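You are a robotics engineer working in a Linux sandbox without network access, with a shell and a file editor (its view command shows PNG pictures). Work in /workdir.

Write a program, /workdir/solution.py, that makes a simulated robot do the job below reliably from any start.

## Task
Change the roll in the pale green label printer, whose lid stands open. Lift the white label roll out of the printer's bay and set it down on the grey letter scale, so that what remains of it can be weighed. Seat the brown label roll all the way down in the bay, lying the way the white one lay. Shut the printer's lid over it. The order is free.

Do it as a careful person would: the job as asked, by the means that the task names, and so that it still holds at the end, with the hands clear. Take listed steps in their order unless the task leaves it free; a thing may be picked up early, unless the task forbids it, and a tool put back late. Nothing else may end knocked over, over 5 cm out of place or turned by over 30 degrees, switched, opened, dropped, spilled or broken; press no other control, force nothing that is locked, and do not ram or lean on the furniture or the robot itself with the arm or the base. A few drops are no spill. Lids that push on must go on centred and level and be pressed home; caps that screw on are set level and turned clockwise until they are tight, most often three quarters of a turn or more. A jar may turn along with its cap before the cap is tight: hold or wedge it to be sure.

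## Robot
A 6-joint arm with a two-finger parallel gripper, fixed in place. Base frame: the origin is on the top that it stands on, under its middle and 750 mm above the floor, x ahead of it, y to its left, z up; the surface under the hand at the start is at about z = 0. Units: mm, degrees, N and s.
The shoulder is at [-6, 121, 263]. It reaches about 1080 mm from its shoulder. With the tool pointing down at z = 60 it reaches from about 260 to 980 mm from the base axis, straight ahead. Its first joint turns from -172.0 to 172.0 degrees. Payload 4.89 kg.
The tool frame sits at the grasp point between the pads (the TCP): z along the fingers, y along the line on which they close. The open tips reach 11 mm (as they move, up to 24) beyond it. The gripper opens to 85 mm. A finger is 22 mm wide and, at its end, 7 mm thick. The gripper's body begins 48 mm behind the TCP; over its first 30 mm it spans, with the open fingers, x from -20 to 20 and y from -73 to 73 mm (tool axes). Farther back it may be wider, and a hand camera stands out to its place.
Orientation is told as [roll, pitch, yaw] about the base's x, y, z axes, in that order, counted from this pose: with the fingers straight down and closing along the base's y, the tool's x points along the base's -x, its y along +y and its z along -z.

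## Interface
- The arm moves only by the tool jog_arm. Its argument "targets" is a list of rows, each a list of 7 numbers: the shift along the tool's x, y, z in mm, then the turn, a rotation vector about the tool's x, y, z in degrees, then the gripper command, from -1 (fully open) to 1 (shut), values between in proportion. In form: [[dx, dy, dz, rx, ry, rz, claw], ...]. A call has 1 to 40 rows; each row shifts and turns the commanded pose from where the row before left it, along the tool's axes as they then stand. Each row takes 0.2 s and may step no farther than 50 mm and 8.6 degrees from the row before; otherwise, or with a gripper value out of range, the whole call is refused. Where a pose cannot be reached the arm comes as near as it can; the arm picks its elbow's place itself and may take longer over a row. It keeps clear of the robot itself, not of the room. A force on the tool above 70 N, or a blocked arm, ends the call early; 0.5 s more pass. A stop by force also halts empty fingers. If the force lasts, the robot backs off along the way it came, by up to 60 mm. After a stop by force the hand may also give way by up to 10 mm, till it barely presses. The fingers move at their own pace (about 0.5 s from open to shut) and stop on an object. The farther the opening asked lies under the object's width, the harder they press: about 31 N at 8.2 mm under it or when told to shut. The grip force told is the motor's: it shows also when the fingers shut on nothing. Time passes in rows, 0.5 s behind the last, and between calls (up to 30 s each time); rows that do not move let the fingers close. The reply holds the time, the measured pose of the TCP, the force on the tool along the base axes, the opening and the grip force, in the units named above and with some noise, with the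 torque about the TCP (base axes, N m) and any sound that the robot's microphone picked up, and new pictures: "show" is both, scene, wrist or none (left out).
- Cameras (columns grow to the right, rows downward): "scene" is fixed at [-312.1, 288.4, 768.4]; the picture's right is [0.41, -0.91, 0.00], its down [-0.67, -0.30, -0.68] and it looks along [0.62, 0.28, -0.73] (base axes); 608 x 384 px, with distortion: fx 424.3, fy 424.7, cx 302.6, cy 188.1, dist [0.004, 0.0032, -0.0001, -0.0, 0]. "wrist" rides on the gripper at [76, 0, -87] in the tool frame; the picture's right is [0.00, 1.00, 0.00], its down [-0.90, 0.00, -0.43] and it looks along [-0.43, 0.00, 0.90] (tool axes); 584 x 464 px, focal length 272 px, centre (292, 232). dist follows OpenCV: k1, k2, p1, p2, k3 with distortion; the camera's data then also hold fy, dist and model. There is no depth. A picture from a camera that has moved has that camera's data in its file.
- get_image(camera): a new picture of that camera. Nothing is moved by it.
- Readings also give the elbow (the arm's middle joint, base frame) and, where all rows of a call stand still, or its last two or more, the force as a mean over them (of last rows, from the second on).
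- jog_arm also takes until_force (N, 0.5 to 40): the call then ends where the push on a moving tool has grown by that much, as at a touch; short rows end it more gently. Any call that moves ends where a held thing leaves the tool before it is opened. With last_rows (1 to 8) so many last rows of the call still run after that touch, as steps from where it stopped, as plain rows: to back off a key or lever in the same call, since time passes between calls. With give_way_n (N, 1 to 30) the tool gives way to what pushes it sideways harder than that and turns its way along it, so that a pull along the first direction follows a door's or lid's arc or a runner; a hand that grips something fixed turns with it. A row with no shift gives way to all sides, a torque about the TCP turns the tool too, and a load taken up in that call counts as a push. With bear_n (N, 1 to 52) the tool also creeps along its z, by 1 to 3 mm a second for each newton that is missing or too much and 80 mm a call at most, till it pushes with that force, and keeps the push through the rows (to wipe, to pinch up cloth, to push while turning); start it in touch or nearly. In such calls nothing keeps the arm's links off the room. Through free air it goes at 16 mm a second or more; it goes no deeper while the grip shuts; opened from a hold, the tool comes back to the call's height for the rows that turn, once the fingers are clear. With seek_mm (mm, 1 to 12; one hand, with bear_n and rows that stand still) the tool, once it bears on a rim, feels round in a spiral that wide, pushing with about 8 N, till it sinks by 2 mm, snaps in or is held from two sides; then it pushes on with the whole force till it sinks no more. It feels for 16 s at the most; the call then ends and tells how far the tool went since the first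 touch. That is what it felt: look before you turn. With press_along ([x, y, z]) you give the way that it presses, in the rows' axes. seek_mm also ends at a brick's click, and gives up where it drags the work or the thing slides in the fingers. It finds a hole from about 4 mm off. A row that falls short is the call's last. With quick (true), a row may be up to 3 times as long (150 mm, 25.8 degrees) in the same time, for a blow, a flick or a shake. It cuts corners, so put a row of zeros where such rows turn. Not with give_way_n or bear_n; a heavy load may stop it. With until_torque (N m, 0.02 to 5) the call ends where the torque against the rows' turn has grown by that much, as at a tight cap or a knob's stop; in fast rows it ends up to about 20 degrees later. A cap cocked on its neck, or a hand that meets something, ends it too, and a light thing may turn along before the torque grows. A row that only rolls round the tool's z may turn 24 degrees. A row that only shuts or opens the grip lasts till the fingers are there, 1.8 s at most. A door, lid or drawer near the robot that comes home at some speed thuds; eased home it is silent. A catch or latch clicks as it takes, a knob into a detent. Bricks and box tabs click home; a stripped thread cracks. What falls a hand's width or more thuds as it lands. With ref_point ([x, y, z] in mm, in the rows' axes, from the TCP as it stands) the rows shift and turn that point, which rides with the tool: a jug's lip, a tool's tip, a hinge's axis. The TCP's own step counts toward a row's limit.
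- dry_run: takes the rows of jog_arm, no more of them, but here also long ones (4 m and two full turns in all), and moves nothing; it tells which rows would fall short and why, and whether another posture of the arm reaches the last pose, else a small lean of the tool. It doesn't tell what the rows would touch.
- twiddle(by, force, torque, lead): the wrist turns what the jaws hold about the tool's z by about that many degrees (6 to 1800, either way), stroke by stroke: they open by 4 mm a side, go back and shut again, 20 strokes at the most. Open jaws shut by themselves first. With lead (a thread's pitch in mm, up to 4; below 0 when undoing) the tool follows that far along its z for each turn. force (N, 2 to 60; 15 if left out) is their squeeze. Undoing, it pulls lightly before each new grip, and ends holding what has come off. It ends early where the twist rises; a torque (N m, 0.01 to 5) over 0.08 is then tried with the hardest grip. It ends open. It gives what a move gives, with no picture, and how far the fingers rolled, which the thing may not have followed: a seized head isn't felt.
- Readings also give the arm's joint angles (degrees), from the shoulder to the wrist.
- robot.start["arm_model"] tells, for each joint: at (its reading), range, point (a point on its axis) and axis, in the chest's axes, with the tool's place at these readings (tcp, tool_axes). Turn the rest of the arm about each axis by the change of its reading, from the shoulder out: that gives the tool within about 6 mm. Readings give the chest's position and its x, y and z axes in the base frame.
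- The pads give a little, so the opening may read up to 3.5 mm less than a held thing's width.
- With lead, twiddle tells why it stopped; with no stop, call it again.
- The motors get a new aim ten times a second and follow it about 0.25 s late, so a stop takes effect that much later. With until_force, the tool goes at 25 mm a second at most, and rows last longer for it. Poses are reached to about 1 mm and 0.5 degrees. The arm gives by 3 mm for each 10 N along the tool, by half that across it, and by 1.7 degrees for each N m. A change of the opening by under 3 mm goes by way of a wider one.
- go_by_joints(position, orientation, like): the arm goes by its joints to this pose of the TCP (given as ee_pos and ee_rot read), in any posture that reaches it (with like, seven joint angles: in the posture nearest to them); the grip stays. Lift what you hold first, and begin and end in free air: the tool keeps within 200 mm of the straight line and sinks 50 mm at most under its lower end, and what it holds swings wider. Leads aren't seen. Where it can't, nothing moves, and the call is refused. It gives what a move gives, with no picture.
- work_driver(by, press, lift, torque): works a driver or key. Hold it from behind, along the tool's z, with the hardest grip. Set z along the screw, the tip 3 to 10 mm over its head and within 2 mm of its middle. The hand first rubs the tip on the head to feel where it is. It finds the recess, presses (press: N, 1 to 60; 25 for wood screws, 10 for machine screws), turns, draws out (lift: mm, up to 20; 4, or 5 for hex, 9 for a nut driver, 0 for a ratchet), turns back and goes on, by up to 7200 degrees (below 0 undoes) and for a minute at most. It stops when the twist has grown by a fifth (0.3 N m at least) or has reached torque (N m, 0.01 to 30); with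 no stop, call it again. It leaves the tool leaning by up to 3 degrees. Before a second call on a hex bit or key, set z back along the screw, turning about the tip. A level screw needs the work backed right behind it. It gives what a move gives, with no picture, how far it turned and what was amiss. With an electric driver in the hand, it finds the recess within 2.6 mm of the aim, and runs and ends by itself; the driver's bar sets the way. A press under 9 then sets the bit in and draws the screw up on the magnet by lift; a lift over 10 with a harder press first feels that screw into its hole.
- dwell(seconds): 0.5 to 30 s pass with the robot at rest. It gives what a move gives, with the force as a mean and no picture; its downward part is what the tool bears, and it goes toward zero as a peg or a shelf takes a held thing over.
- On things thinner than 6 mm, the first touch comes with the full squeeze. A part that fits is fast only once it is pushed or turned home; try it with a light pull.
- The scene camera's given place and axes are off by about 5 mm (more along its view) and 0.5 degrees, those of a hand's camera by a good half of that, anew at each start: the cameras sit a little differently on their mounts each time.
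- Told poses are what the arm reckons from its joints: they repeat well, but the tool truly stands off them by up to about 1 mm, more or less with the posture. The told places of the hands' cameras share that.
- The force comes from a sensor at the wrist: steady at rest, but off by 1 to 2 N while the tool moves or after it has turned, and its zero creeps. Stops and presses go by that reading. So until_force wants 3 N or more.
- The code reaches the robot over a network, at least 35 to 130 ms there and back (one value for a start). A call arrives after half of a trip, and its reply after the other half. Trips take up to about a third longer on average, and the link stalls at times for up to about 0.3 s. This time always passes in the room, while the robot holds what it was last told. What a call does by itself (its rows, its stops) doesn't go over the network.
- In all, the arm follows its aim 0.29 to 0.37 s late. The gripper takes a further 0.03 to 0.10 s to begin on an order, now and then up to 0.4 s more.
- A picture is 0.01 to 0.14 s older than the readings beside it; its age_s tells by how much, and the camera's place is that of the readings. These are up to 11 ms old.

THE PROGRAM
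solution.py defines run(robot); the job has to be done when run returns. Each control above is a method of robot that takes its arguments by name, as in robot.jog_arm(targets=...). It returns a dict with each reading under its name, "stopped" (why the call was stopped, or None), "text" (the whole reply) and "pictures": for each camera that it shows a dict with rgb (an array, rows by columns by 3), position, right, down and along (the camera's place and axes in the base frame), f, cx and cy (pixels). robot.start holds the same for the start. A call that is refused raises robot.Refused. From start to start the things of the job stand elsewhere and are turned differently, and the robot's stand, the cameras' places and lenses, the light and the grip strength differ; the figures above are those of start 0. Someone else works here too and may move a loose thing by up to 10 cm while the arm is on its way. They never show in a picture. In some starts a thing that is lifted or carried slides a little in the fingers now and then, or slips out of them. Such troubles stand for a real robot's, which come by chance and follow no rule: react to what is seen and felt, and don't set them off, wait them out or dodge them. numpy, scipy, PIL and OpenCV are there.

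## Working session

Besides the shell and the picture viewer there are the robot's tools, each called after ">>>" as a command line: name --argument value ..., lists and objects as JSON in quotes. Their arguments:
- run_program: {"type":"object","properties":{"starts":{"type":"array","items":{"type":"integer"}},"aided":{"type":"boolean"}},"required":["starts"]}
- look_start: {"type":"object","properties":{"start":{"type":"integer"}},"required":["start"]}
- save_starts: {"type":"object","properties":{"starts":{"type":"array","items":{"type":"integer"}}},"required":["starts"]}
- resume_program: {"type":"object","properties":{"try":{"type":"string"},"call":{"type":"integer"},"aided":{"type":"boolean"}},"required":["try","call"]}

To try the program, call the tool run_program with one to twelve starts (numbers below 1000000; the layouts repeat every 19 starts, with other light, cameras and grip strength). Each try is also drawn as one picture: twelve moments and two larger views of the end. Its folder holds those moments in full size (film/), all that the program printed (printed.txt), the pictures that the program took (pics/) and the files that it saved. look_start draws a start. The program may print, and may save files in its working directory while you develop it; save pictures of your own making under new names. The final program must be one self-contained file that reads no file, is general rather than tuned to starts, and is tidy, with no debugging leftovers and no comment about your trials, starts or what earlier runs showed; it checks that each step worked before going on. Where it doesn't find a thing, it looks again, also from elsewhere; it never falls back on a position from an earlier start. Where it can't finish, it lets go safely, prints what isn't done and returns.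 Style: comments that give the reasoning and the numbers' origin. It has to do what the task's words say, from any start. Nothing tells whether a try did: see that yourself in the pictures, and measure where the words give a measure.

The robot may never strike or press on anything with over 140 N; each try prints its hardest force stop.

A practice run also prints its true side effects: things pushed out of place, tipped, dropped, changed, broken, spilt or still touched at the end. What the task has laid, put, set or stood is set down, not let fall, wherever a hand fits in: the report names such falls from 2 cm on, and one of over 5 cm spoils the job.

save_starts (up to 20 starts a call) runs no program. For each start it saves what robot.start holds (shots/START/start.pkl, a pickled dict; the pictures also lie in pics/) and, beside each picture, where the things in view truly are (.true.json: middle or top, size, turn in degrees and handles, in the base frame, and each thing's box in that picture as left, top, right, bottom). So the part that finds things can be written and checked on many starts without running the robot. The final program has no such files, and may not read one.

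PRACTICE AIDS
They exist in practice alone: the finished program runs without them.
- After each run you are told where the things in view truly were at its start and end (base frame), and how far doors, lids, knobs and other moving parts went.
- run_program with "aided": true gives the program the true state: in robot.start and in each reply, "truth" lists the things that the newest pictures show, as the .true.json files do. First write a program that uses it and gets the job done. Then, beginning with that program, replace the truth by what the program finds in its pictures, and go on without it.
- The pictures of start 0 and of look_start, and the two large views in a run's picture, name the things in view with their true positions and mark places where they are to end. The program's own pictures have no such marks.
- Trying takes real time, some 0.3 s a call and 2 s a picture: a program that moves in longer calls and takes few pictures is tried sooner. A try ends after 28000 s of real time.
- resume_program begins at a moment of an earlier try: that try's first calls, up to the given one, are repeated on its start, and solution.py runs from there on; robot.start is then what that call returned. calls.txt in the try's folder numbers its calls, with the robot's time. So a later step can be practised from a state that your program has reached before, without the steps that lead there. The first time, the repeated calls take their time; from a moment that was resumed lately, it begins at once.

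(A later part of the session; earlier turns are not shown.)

View /tmp/m0.png

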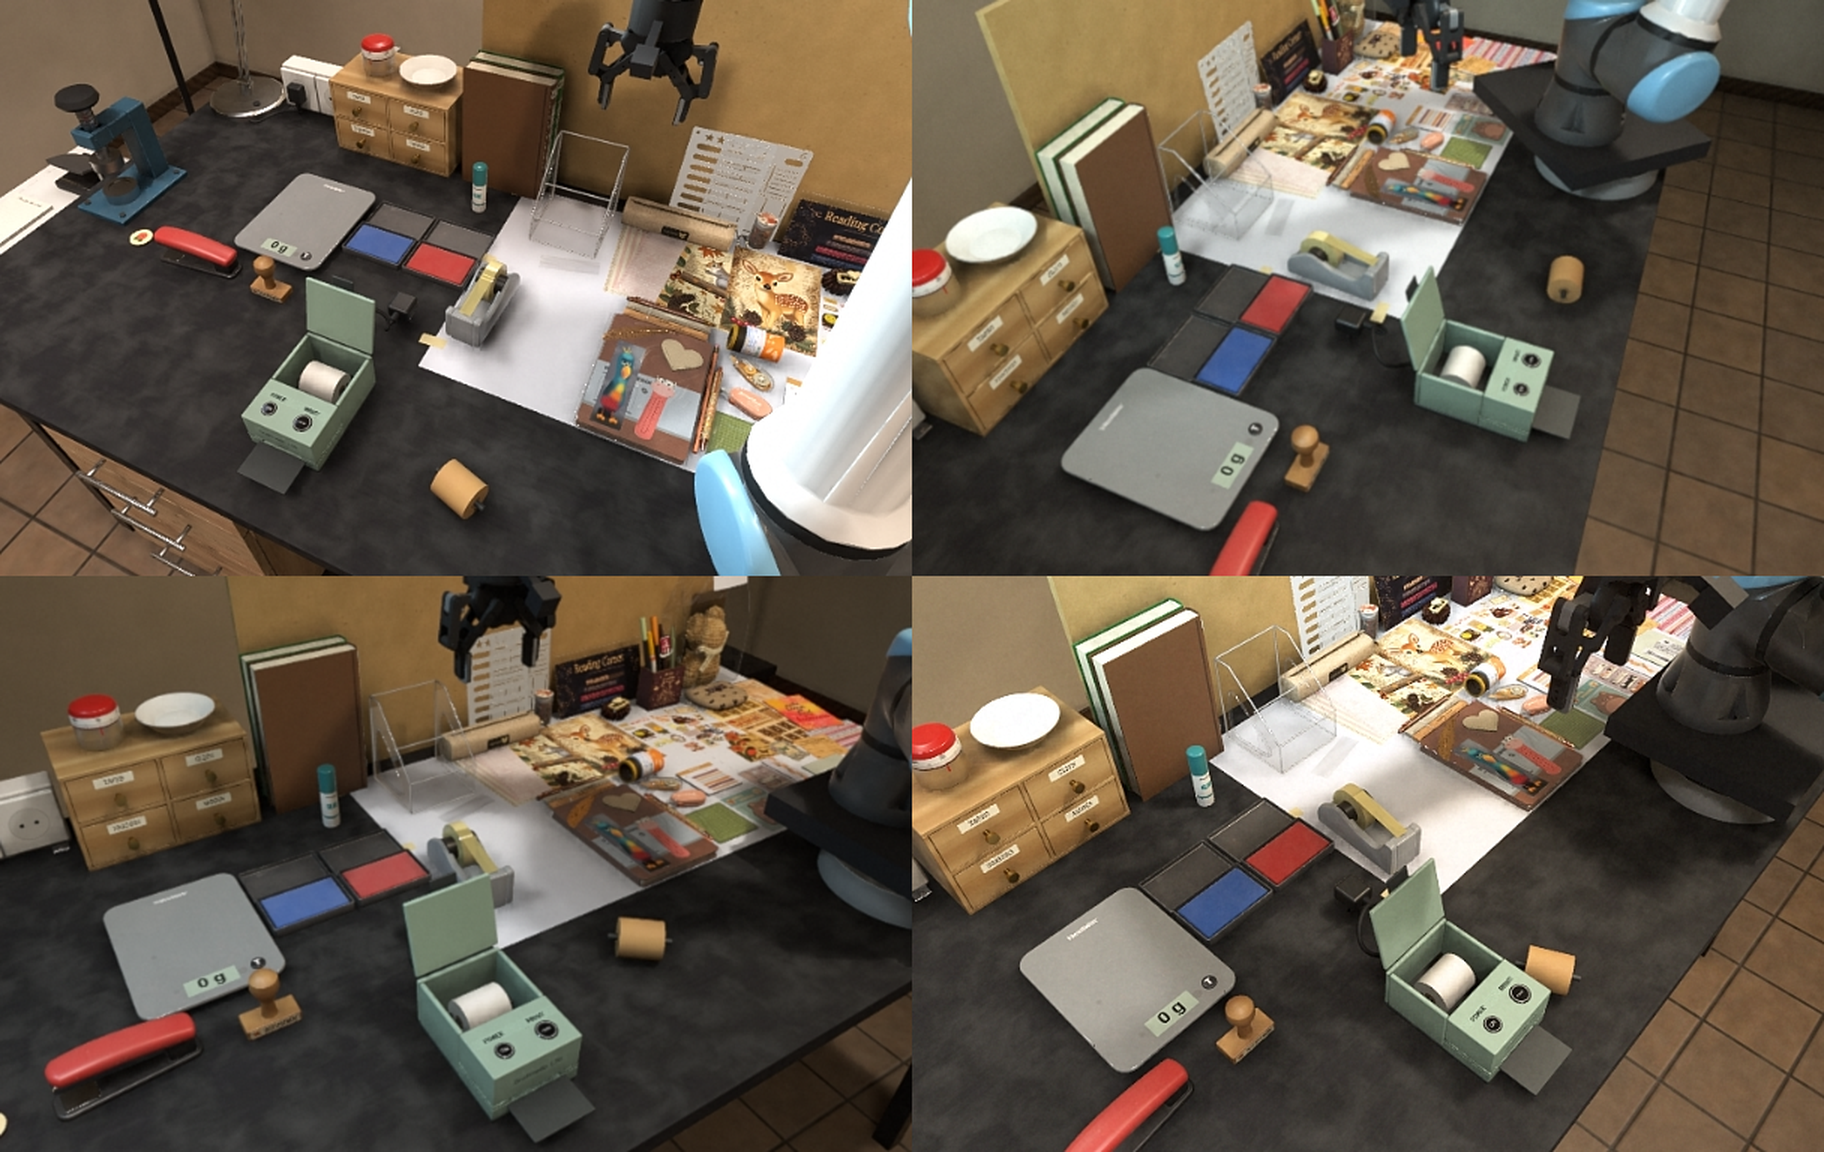

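View /tmp/m1.png

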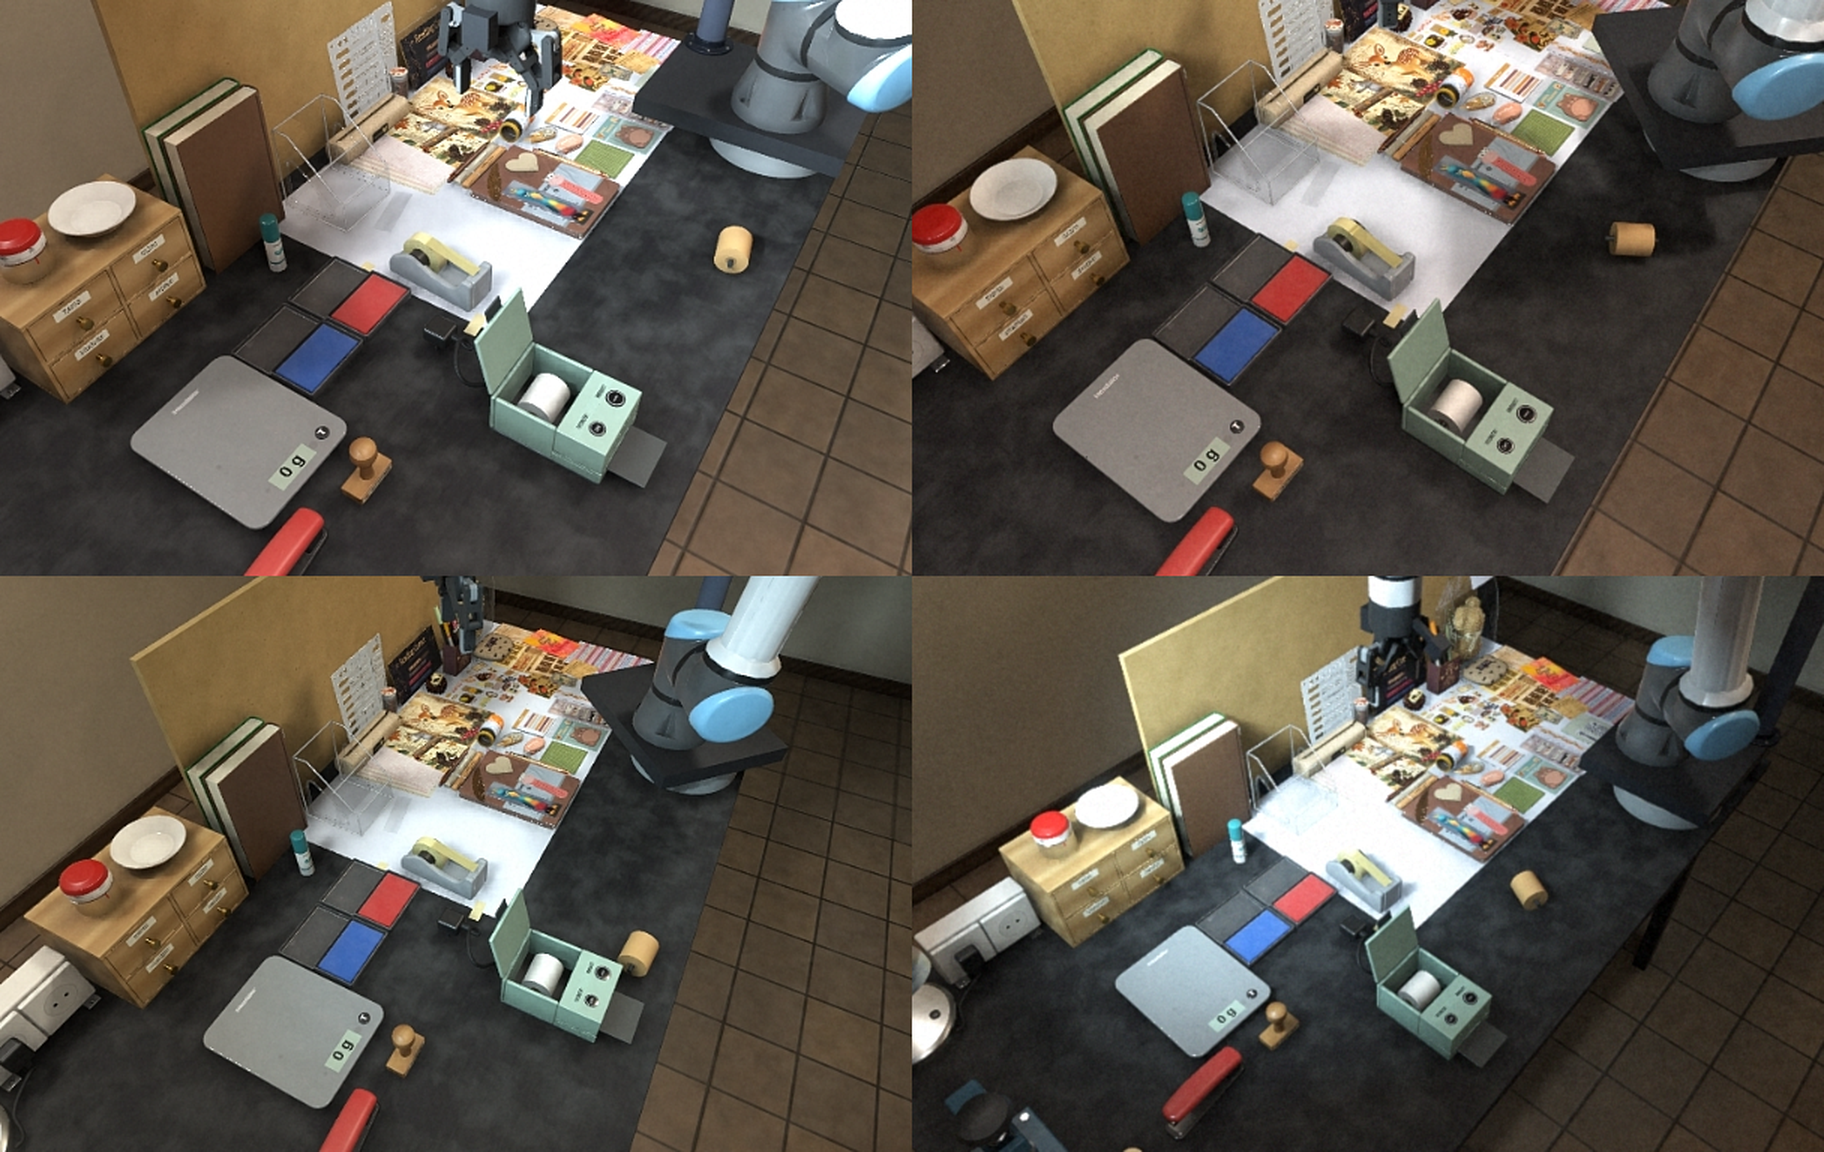

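View /tmp/m2.png

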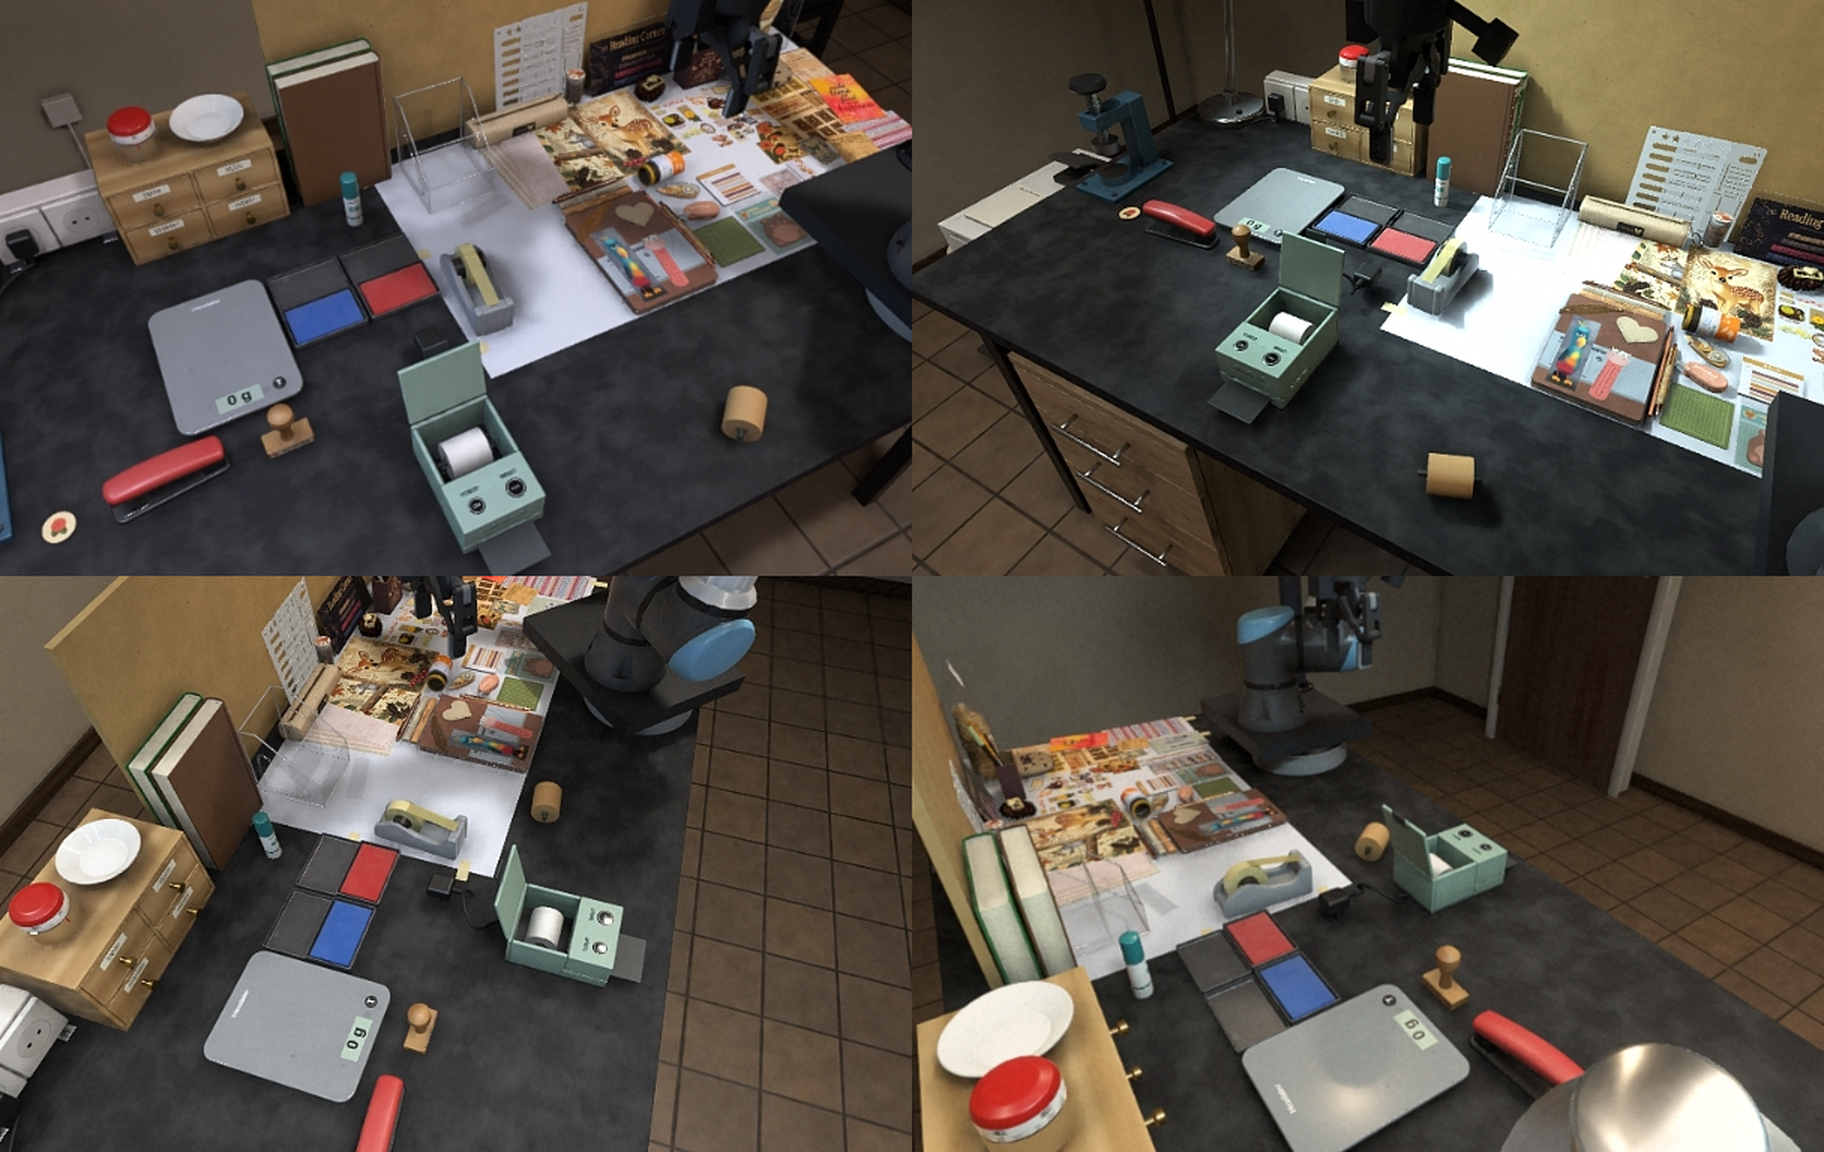

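View /tmp/m3.png

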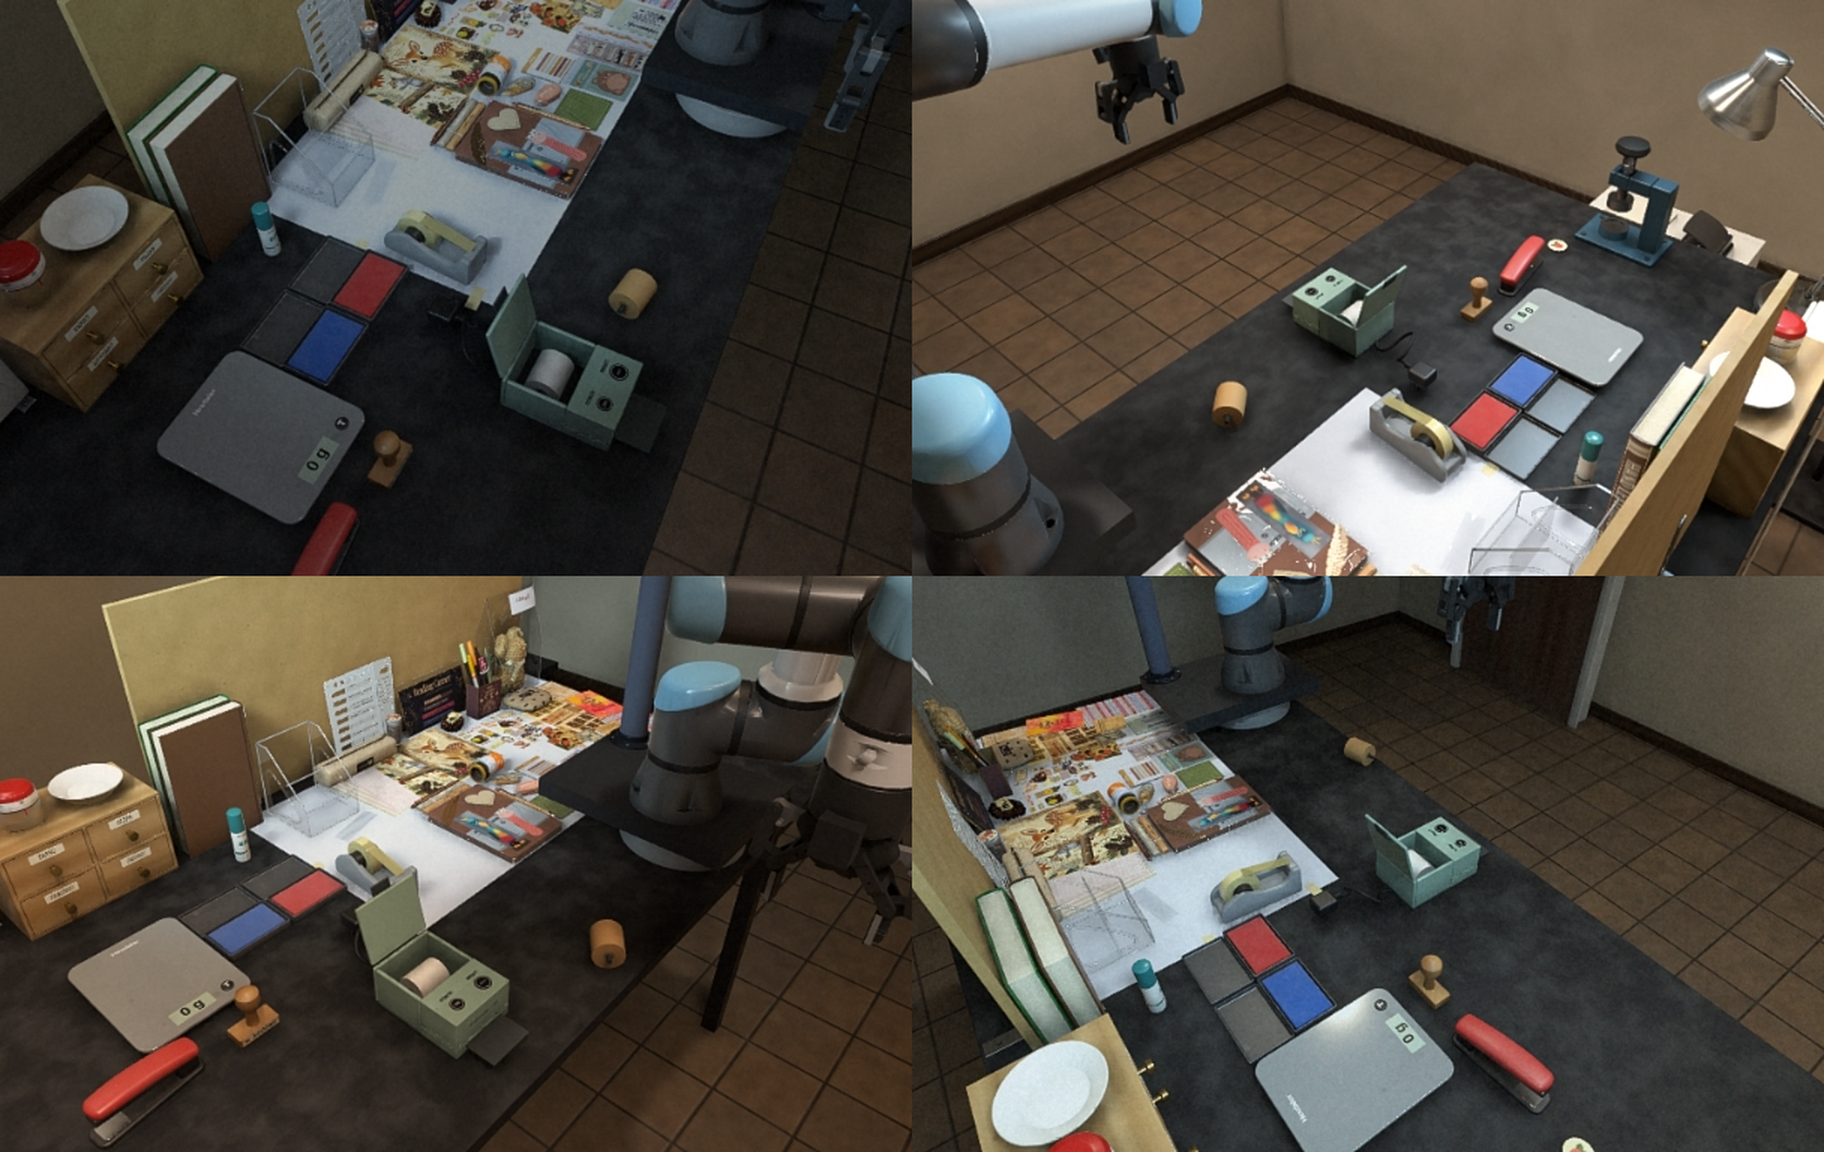

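View /tmp/m4.png

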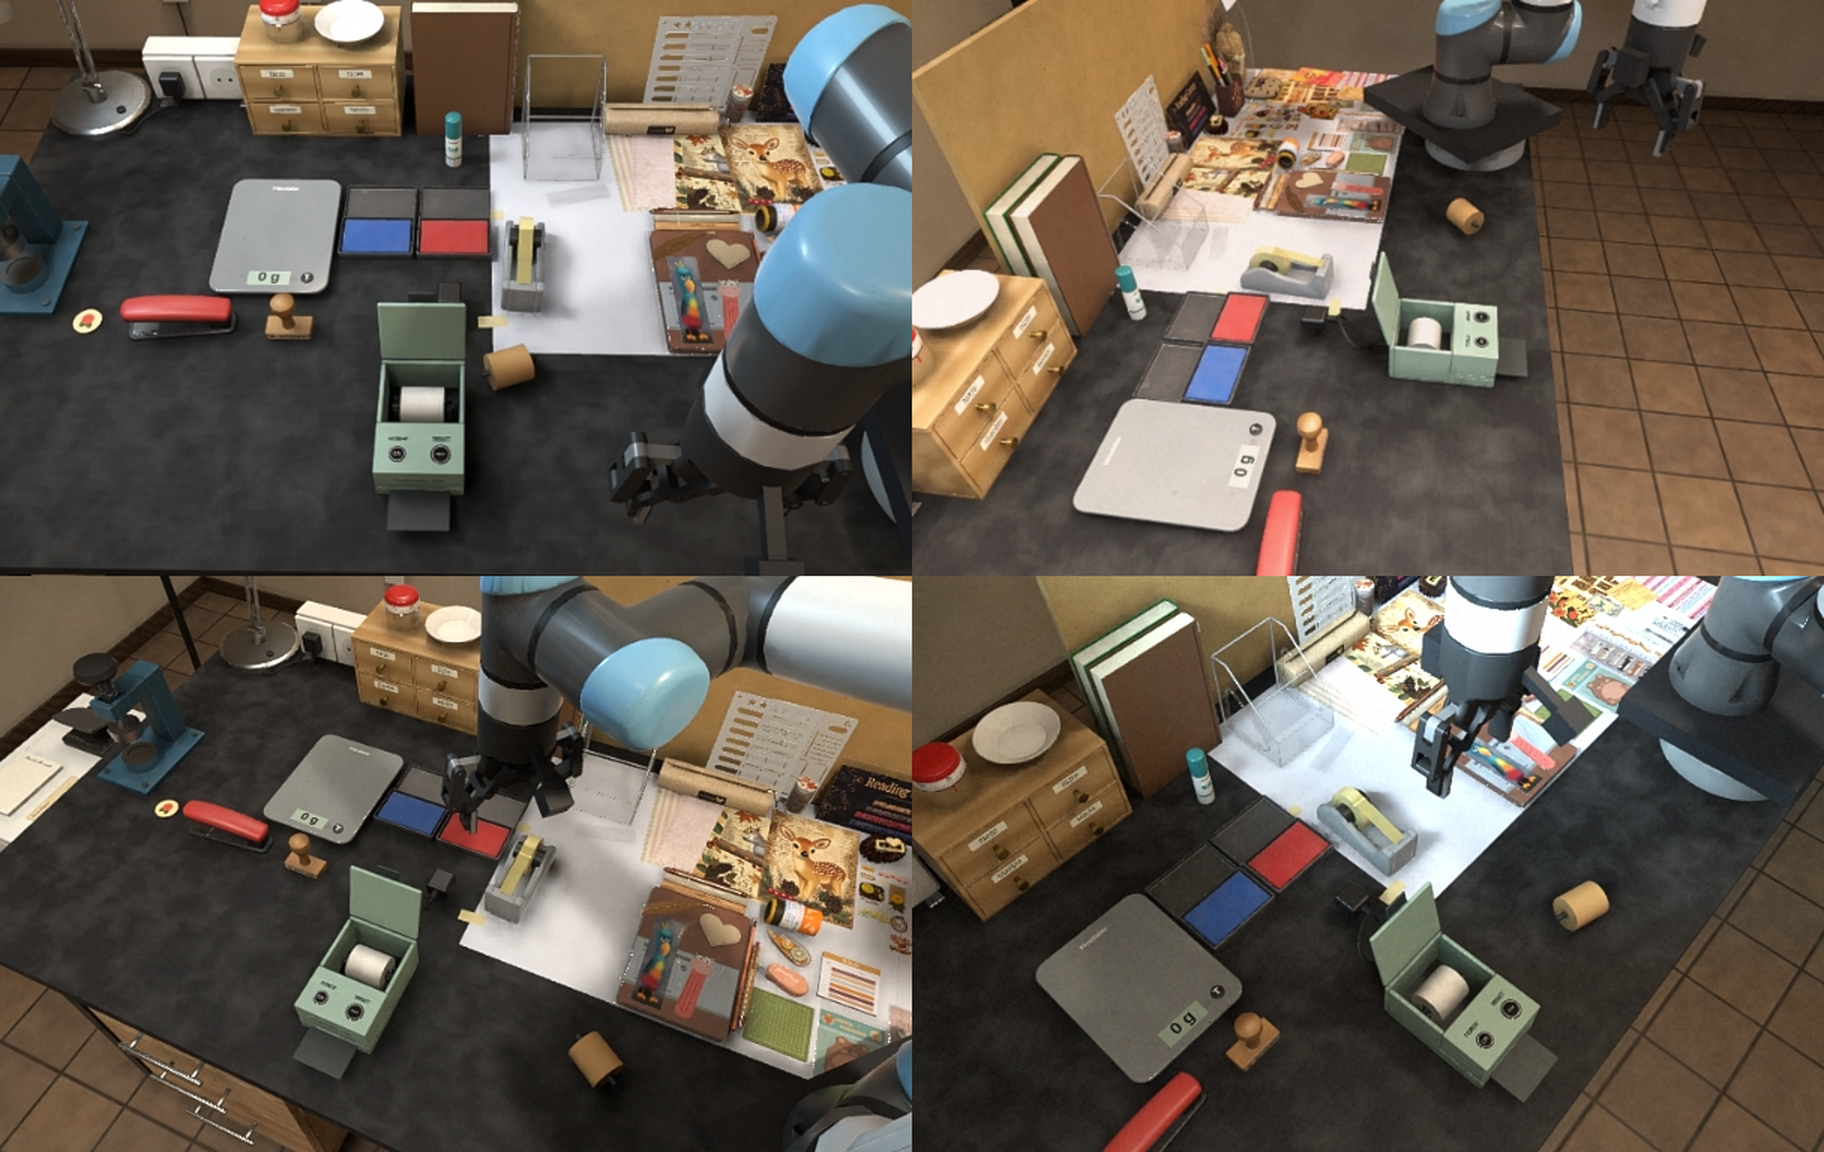

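```bash
mkdir -p /workdir/dev; cd /workdir; cat > dev/base.py <<'E'
import numpy as np, pickle
from scipy.spatial.transform import Rotation as Rot
DOWN = np.diag([-1.0, 1.0, -1.0])
Z = np.array([0,0,1.0])
def rot(axis, deg):
    axis=np.asarray(axis,float)
    return Rot.from_rotvec(axis/np.linalg.norm(axis)*np.radians(deg)).as_matrix()
class Arm:
    def __init__(s, robot):
        s.robot=robot; s.last=robot.start; s.claw=-1.0
    @property
    def p(s): return np.array(s.last['ee_pos'],float)
    @property
    def R(s): return Rot.from_euler('xyz',s.last['ee_rot'],degrees=True).as_matrix()@DOWN
    def rows(s,p0,R0,p1,R1,step,turn=8):
        rv=Rot.from_matrix(R0.T@R1).as_rotvec(degrees=True)
        n=int(max(1,np.ceil(np.linalg.norm(p1-p0)/step),np.ceil(np.linalg.norm(rv)/turn)))
        out=[];R=R0
        for i in range(n):
            out.append([*(R.T@(p1-p0)/n),*(rv/n),s.claw]); R=R@Rot.from_rotvec(rv/n,degrees=True).as_matrix()
        return [[float(v) for v in r] for r in out]
    def go(s,p,R=None,step=40,turn=8,show=None,**kw):
        R=s.R if R is None else R
        rows=s.rows(s.p,s.R,np.array(p,float),R,step,turn)
        while rows:
            k=dict(kw)
            if show and len(rows)<=40: k['show']=show
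            s.last=s.robot.jog_arm(targets=rows[:40],**k); rows=rows[40:]
            if s.last['stopped']: break
        s.log('go',np.round(s.p-p,1),round(np.degrees(Rot.from_matrix(s.R.T@R).magnitude()),2))
        return s.last
    def log(s,*a):
        l=s.last
        print(*a,'| t',l['time_s'],l['ee_pos'],l['ee_rot'],'F',l['ft_force'],'w',l['width'],l['finger_force'],l['stopped'])
    def grip(s,w,n=1,show=None):
        s.claw=float(np.clip(1-2*w/85,-1,1))
        k={'show':show} if show else {}
        s.last=s.robot.jog_arm(targets=[[0,0,0,0,0,0,s.claw]]*n,**k); s.log('grip',w)
def truth(r,name):
    t=r['truth']
    if isinstance(t,dict): t=t.get('things',t)
    for x in t:
        if x['name']==name: return x
E
cat > dev/e1.py <<'E'
def run(robot):
    a=Arm(robot)
    print(type(robot.start['truth']), str(robot.start['truth'])[:300])
    lid=truth(robot.start,'label printer lid'); w=truth(robot.start,'white label roll'); k=truth(robot.start,'kraft label roll')
    v=np.array(lid['axis']); v/=np.linalg.norm(v); u=np.cross(v,Z)
    c=np.array(lid['pivot'])-46*u; c[2]=0
    F=np.stack([u,v,Z],1)
    R=F@DOWN
    CAM=np.array([76,0,-87.])
    def look(campos,Rr):
        a.go(c+F@np.array(campos,float)-Rr@CAM,Rr); a.grip(85,2,show='wrist'); print(a.last['joint angles'])
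    look([-130,0,380],R)
    print(a.last['text'])
    look([-90,0,260],R)
    look([-76,0,190],R)
    look([-60,0,280],R)
    look([0,0,280],R)
    look([0,-100,300],rot(Z,90)@R)
    look([-30,-130,200],rot(Z,90)@R)
    look([-40,-76,190],rot(Z,90)@R)
    look([-40,-76,300],rot(Z,90)@R)
    look([40,-230,220],rot(u,35)@rot(Z,90)@R)
E
cat dev/base.py dev/e1.py > solution.py
```

```text
(no output)
```

>>> run_program --starts '[0]' --aided true

```text
start 0: the program ran to its end; ended at 27 s after 20 calls; force stops 0; side effects: none; picture: runs/002_start0/film.png
truly, at the start (base frame, mm): white label roll middle [69.0, 650.0, 34.0], turned -90.0 degrees; letter scale pan top [383.0, 880.0, 18.0], turned -90.0 degrees; kraft label roll middle [12.0, 422.0, 24.0], turned -108.0 degrees; roll bay top [69.0, 650.0, 8.0], turned -90.0 degrees; label printer lid middle [127.0, 650.0, 117.0], turned to 105.0 degrees (shut 0.0, open 105.0); acrylic organiser middle [555.0, 446.0, 75.0], turned -90.0 degrees; highlighter cap middle [409.0, 293.0, 6.0], turned -90.0 degrees; empty wrapper middle [462.0, 422.0, 1.0], its own corners [[436.0, 467.0, 0.0], [459.0, 370.0, 1.0], [488.0, 377.0, 1.0], [465.0, 474.0, 1.0]], 100% lying open; highlighter cap middle [393.0, 294.0, 6.0], turned -90.0 degrees; metal feather bookmark middle [346.0, 276.0, 16.0], turned -90.0 degrees; lined lace paper middle [521.0, 296.0, 1.0], its own corners [[440.0, 340.0, 1.0], [431.0, 273.0, 1.0], [603.0, 251.0, 1.0], [611.0, 319.0, 1.0]], 100% lying open; star stencil middle [659.0, 236.0, 91.0], turned -90.0 degrees; pencil case flap middle [607.0, 277.0, 38.0], turned to -0.0 degrees (shut 0.0, open 110.0); striped lace paper middle [522.0, 290.0, 0.0], its own corners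 [[427.0, 355.0, 0.0], [436.0, 212.0, 0.0], [618.0, 224.0, 0.0], [609.0, 367.0, 0.0]], 100% lying open; stylus pen middle [425.0, 244.0, 6.0], turned -90.0 degrees; highlighter middle [409.0, 239.0, 6.0], turned -90.0 degrees
truly, at the end (base frame, mm): white label roll middle [69.0, 650.0, 34.0], turned -90.0 degrees; letter scale pan top [383.0, 880.0, 18.0], turned -90.0 degrees; kraft label roll middle [12.0, 422.0, 24.0], turned -108.0 degrees; roll bay top [69.0, 650.0, 8.0], turned -90.0 degrees; label printer lid middle [127.0, 650.0, 117.0], turned to 105.0 degrees (shut 0.0, open 105.0); print key middle [-12.0, 625.0, 70.0], slid to -0.0 (shut 0.0, open 2.0); label printer cord middle [173.0, 648.0, 34.0]; label printer middle [16.0, 650.0, 35.0], turned -90.0 degrees; printer power key middle [-12.0, 675.0, 70.0], slid to -0.0 (shut 0.0, open 2.0); label printer plug middle [240.0, 620.0, 22.0], turned -90.0 degrees; tape dispenser middle [310.0, 515.0, 36.0], turned -4.0 degrees; bird bookmark middle [252.0, 284.0, 15.0], turned -90.0 degrees; ink pad middle [400.0, 616.0, 8.0], turned -90.0 degrees; rubber stamp middle [200.0, 840.0, 39.0], turned -90.0 degrees; zebra bookmark middle [233.0, 228.0, 15.0], turned -90.0 degrees; wrapped notebook middle [274.0, 249.0, 8.0], turned -90.0 degrees
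truly, parts that move: label printer lid turns from 0 (shut) to 105 (open) degrees: 105 at the start, 105 to 105 on the way, 105 at the end; pencil case flap turns from 0 (shut) to 110 (open) degrees: -0 at the start, -0 to -0 on the way, -0 at the end; print key slides from 0 (shut) to 2 (open) mm: -0 at the start, -0 to -0 on the way, -0 at the end; printer power key slides from 0 (shut) to 2 (open) mm: -0 at the start, -0 to -0 on the way, -0 at the end; letter scale tare button slides from 0 (shut) to 2 (open) mm: -0 at the start, -0 to -0 on the way, -0 at the end; stapler arm turns from 0 (shut) to 9 (open) degrees: -0 at the start, -0 to -0 on the way, -0 at the end
ce: [-0.02, -0.73, 0.29]
moment: [0.11, 0.0, -0.02]
width: 85.1
finger_force: 0.0
joint angles: [82.1, 22.7, 0.0, 85.2, 107.9, 90.0, 82.1]
elbow: [76.0, 163.1, 655.1]
joints allow a turn about the tool's z of: [90.0, -250.0]
chest position: [0.0, 0.0, 263.1]
chest axes: [[1.0, 0.0, 0.0], [0.0, 1.0, 0.0], [0.0, 0.0, 1.0]]
go [-0.3  0.4 -0.4] 0.1 | t 5.8 [54.7, 650.4, 172.6] [0.0, 0.1, 0.0] F [-0.4, -0.5, 0.7] w 85.1 0.0 None
grip 85 | t 6.8 [54.7, 650.5, 172.8] [0.0, 0.0, 0.0] F [-0.5, -0.2, 0.2] w 85.1 0.0 None
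[78.6, 29.7, 0.0, 94.0, 123.7, 90.0, 78.6]
go [0.5 0.1 0.1] 0.1 | t 7.9 [69.5, 650.1, 103.1] [0.0, 0.1, 0.0] F [0.5, -0.2, 1.9] w 85.1 0.1 None
grip 85 | t 8.9 [69.4, 650.0, 103.4] [0.0, 0.0, 0.0] F [0.1, -0.6, 0.7] w 85.1 0.0 None
[77.3, 35.4, 0.0, 96.9, 132.3, 90.0, 77.3]
go [-0.1 -0.5 -0.1] 0.1 | t 10.2 [84.9, 649.5, 192.9] [0.0, 0.1, 0.0] F [-0.1, -1.0, 0.8] w 85.1 0.0 None
grip 85 | t 11.2 [84.9, 649.7, 192.6] [0.0, 0.0, 0.0] F [0.1, -0.7, 0.6] w 85.1 0.0 None
[75.9, 28.2, 0.0, 93.0, 121.2, 90.0, 75.9]
go [-0.3  0.   0.3] 0.2 | t 12.3 [144.7, 650.0, 193.3] [0.0, 0.2, 0.0] F [0.1, -1.0, 0.1] w 85.1 0.2 None
grip 85 | t 13.3 [144.5, 650.1, 193.3] [0.0, 0.0, 0.0] F [0.4, -1.0, 0.0] w 85.1 0.0 None
[70.8, 28.8, 0.0, 91.9, 120.7, 90.0, 70.8]
go [-0.6  0.  -0.3] 0.32 | t 16.4 [68.4, 626.0, 212.7] [-0.3, -0.1, 90.0] F [-1.6, -3.8, 4.0] w 85.1 0.0 None
grip 85 | t 17.4 [68.5, 626.1, 212.6] [-0.2, -0.1, 89.9] F [-2.0, -3.1, 3.8] w 85.1 0.0 None
[76.9, 23.9, 0.0, 96.2, 120.3, 90.2, -12.9]
go [-0.1 -0.2 -0.3] 0.22 | t 18.8 [38.9, 595.8, 112.7] [0.0, 0.1, 89.8] F [-2.5, -3.2, 3.6] w 85.1 0.1 None
grip 85 | t 19.8 [39.0, 595.8, 112.6] [0.2, 0.2, 89.8] F [-1.5, -3.8, 4.5] w 85.1 0.1 None
[79.0, 29.1, 0.0, 106.3, 135.2, 89.9, -10.9]
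go [ 0.1 -0.1 -0.3] 0.41 | t 20.9 [29.1, 649.9, 102.7] [-0.2, -0.2, 90.3] F [-2.0, -3.5, 3.9] w 85.1 0.0 None
grip 85 | t 21.9 [29.2, 649.7, 102.9] [-0.1, -0.3, 90.3] F [-1.6, -4.0, 4.1] w 85.1 0.1 None
[80.9, 35.4, 0.0, 97.1, 132.9, 90.1, -9.4]
go [-0.2  0.1  0.5] 0.37 | t 23.2 [28.8, 650.1, 213.5] [0.1, 0.2, 90.3] F [-2.3, -3.4, 3.3] w 85.1 0.0 None
grip 85 | t 24.2 [28.9, 650.2, 213.2] [0.1, 0.2, 90.3] F [-2.2, -3.5, 3.5] w 85.1 0.0 None
[80.8, 27.0, 0.0, 91.3, 118.1, 89.9, -9.4]
go [-1.  -0.9  0.3] 0.54 | t 25.9 [108.0, 531.3, 192.6] [-0.3, -35.1, 89.7] F [-2.7, -2.3, 2.7] w 85.1 0.0 None
grip 85 | t 26.9 [108.1, 531.8, 192.5] [-0.3, -34.9, 89.7] F [-2.6, -2.2, 3.4] w 85.1 0.1 None
[63.6, 12.6, 0.0, 137.5, 182.3, 75.7, -21.8]
```

```bash
cd /workdir; ls runs/002_start0 runs/002_start0/pics; head -8 runs/002_start0/printed.txt; cat > dev/mont.py <<'E'
import sys
from PIL import Image
# usage: mont.py out cols scale files...
out,cols,sc=sys.argv[1],int(sys.argv[2]),float(sys.argv[3]); fs=sys.argv[4:]
ims=[]
for f in fs:
    if ':' in f:
        f,b=f.split(':'); im=Image.open(f).convert('RGB').crop([int(x) for x in b.split(',')])
    else: im=Image.open(f).convert('RGB')
    ims.append(im.resize((int(im.width*sc),int(im.height*sc)),Image.LANCZOS))
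w=max(i.width for i in ims);h=max(i.height for i in ims)
M=Image.new('RGB',(w*cols,h*((len(ims)+cols-1)//cols)))
for k,i in enumerate(ims): M.paste(i,((k%cols)*w,(k//cols)*h))
M.save(out)
E
f=($(ls runs/002_start0/pics/*wrist.png)); echo ${f[@]}; python3 dev/mont.py /tmp/v.png 2 1.2 ${f[1]} ${f[2]} ${f[3]} ${f[4]}; python3 dev/mont.py /tmp/v2.png 2 1.2 ${f[6]} ${f[7]} ${f[8]} ${f[10]}
```

```text
runs/002_start0:
calls.txt
film
film.png
pics
printed.txt
solution.py

runs/002_start0/pics:
000_scene.json
000_scene.png
000_wrist.json
000_wrist.png
002_wrist.json
002_wrist.png
005_wrist.json
005_wrist.png
007_wrist.json
007_wrist.png
009_wrist.json
009_wrist.png
012_wrist.json
012_wrist.png
015_wrist.json
015_wrist.png
017_wrist.json
017_wrist.png
019_wrist.json
019_wrist.png
022_wrist.json
022_wrist.png
024_wrist.json
024_wrist.png
<class 'list'> [{'name': 'white label roll', 'centre': [69.0, 650.0, 34.0], 'size': [76.0, 47.0, 47.0], 'yaw': -90.0, 'tilt': 0, 'foot_top_z': [10.0, 58.0]}, {'name': 'letter scale pan', 'top': [383.0, 880.0, 18.0], 'size': [146.0, 140.0], 'yaw': -90.0}, {'name': 'kraft label roll', 'centre': [12.0, 422.0, 24.0], 
go [-0.4 -0.2 -0.4] 0.14 | t 3.3 [14.6, 649.8, 292.6] [-0.1, -0.1, 0.0] F [-0.3, -0.3, 0.8] w 85.1 0.1 None
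grip 85 | t 4.3 [15.2, 649.4, 292.7] [0.0, 0.0, 0.0] F [0.0, -0.6, 0.1] w 85.1 0.0 None
[82.1, 22.7, 0.0, 85.2, 107.9, 90.0, 82.1]
time_s: 4.3
ee_pos: [15.2, 649.4, 292.7]
ee_rot: [0.0, 0.0, 0.0]
ft_force: [0.0, -0.6, 0.1]
runs/002_start0/pics/000_wrist.png runs/002_start0/pics/002_wrist.png runs/002_start0/pics/005_wrist.png runs/002_start0/pics/007_wrist.png runs/002_start0/pics/009_wrist.png runs/002_start0/pics/012_wrist.png runs/002_start0/pics/015_wrist.png runs/002_start0/pics/017_wrist.png runs/002_start0/pics/019_wrist.png runs/002_start0/pics/022_wrist.png runs/002_start0/pics/024_wrist.png
```

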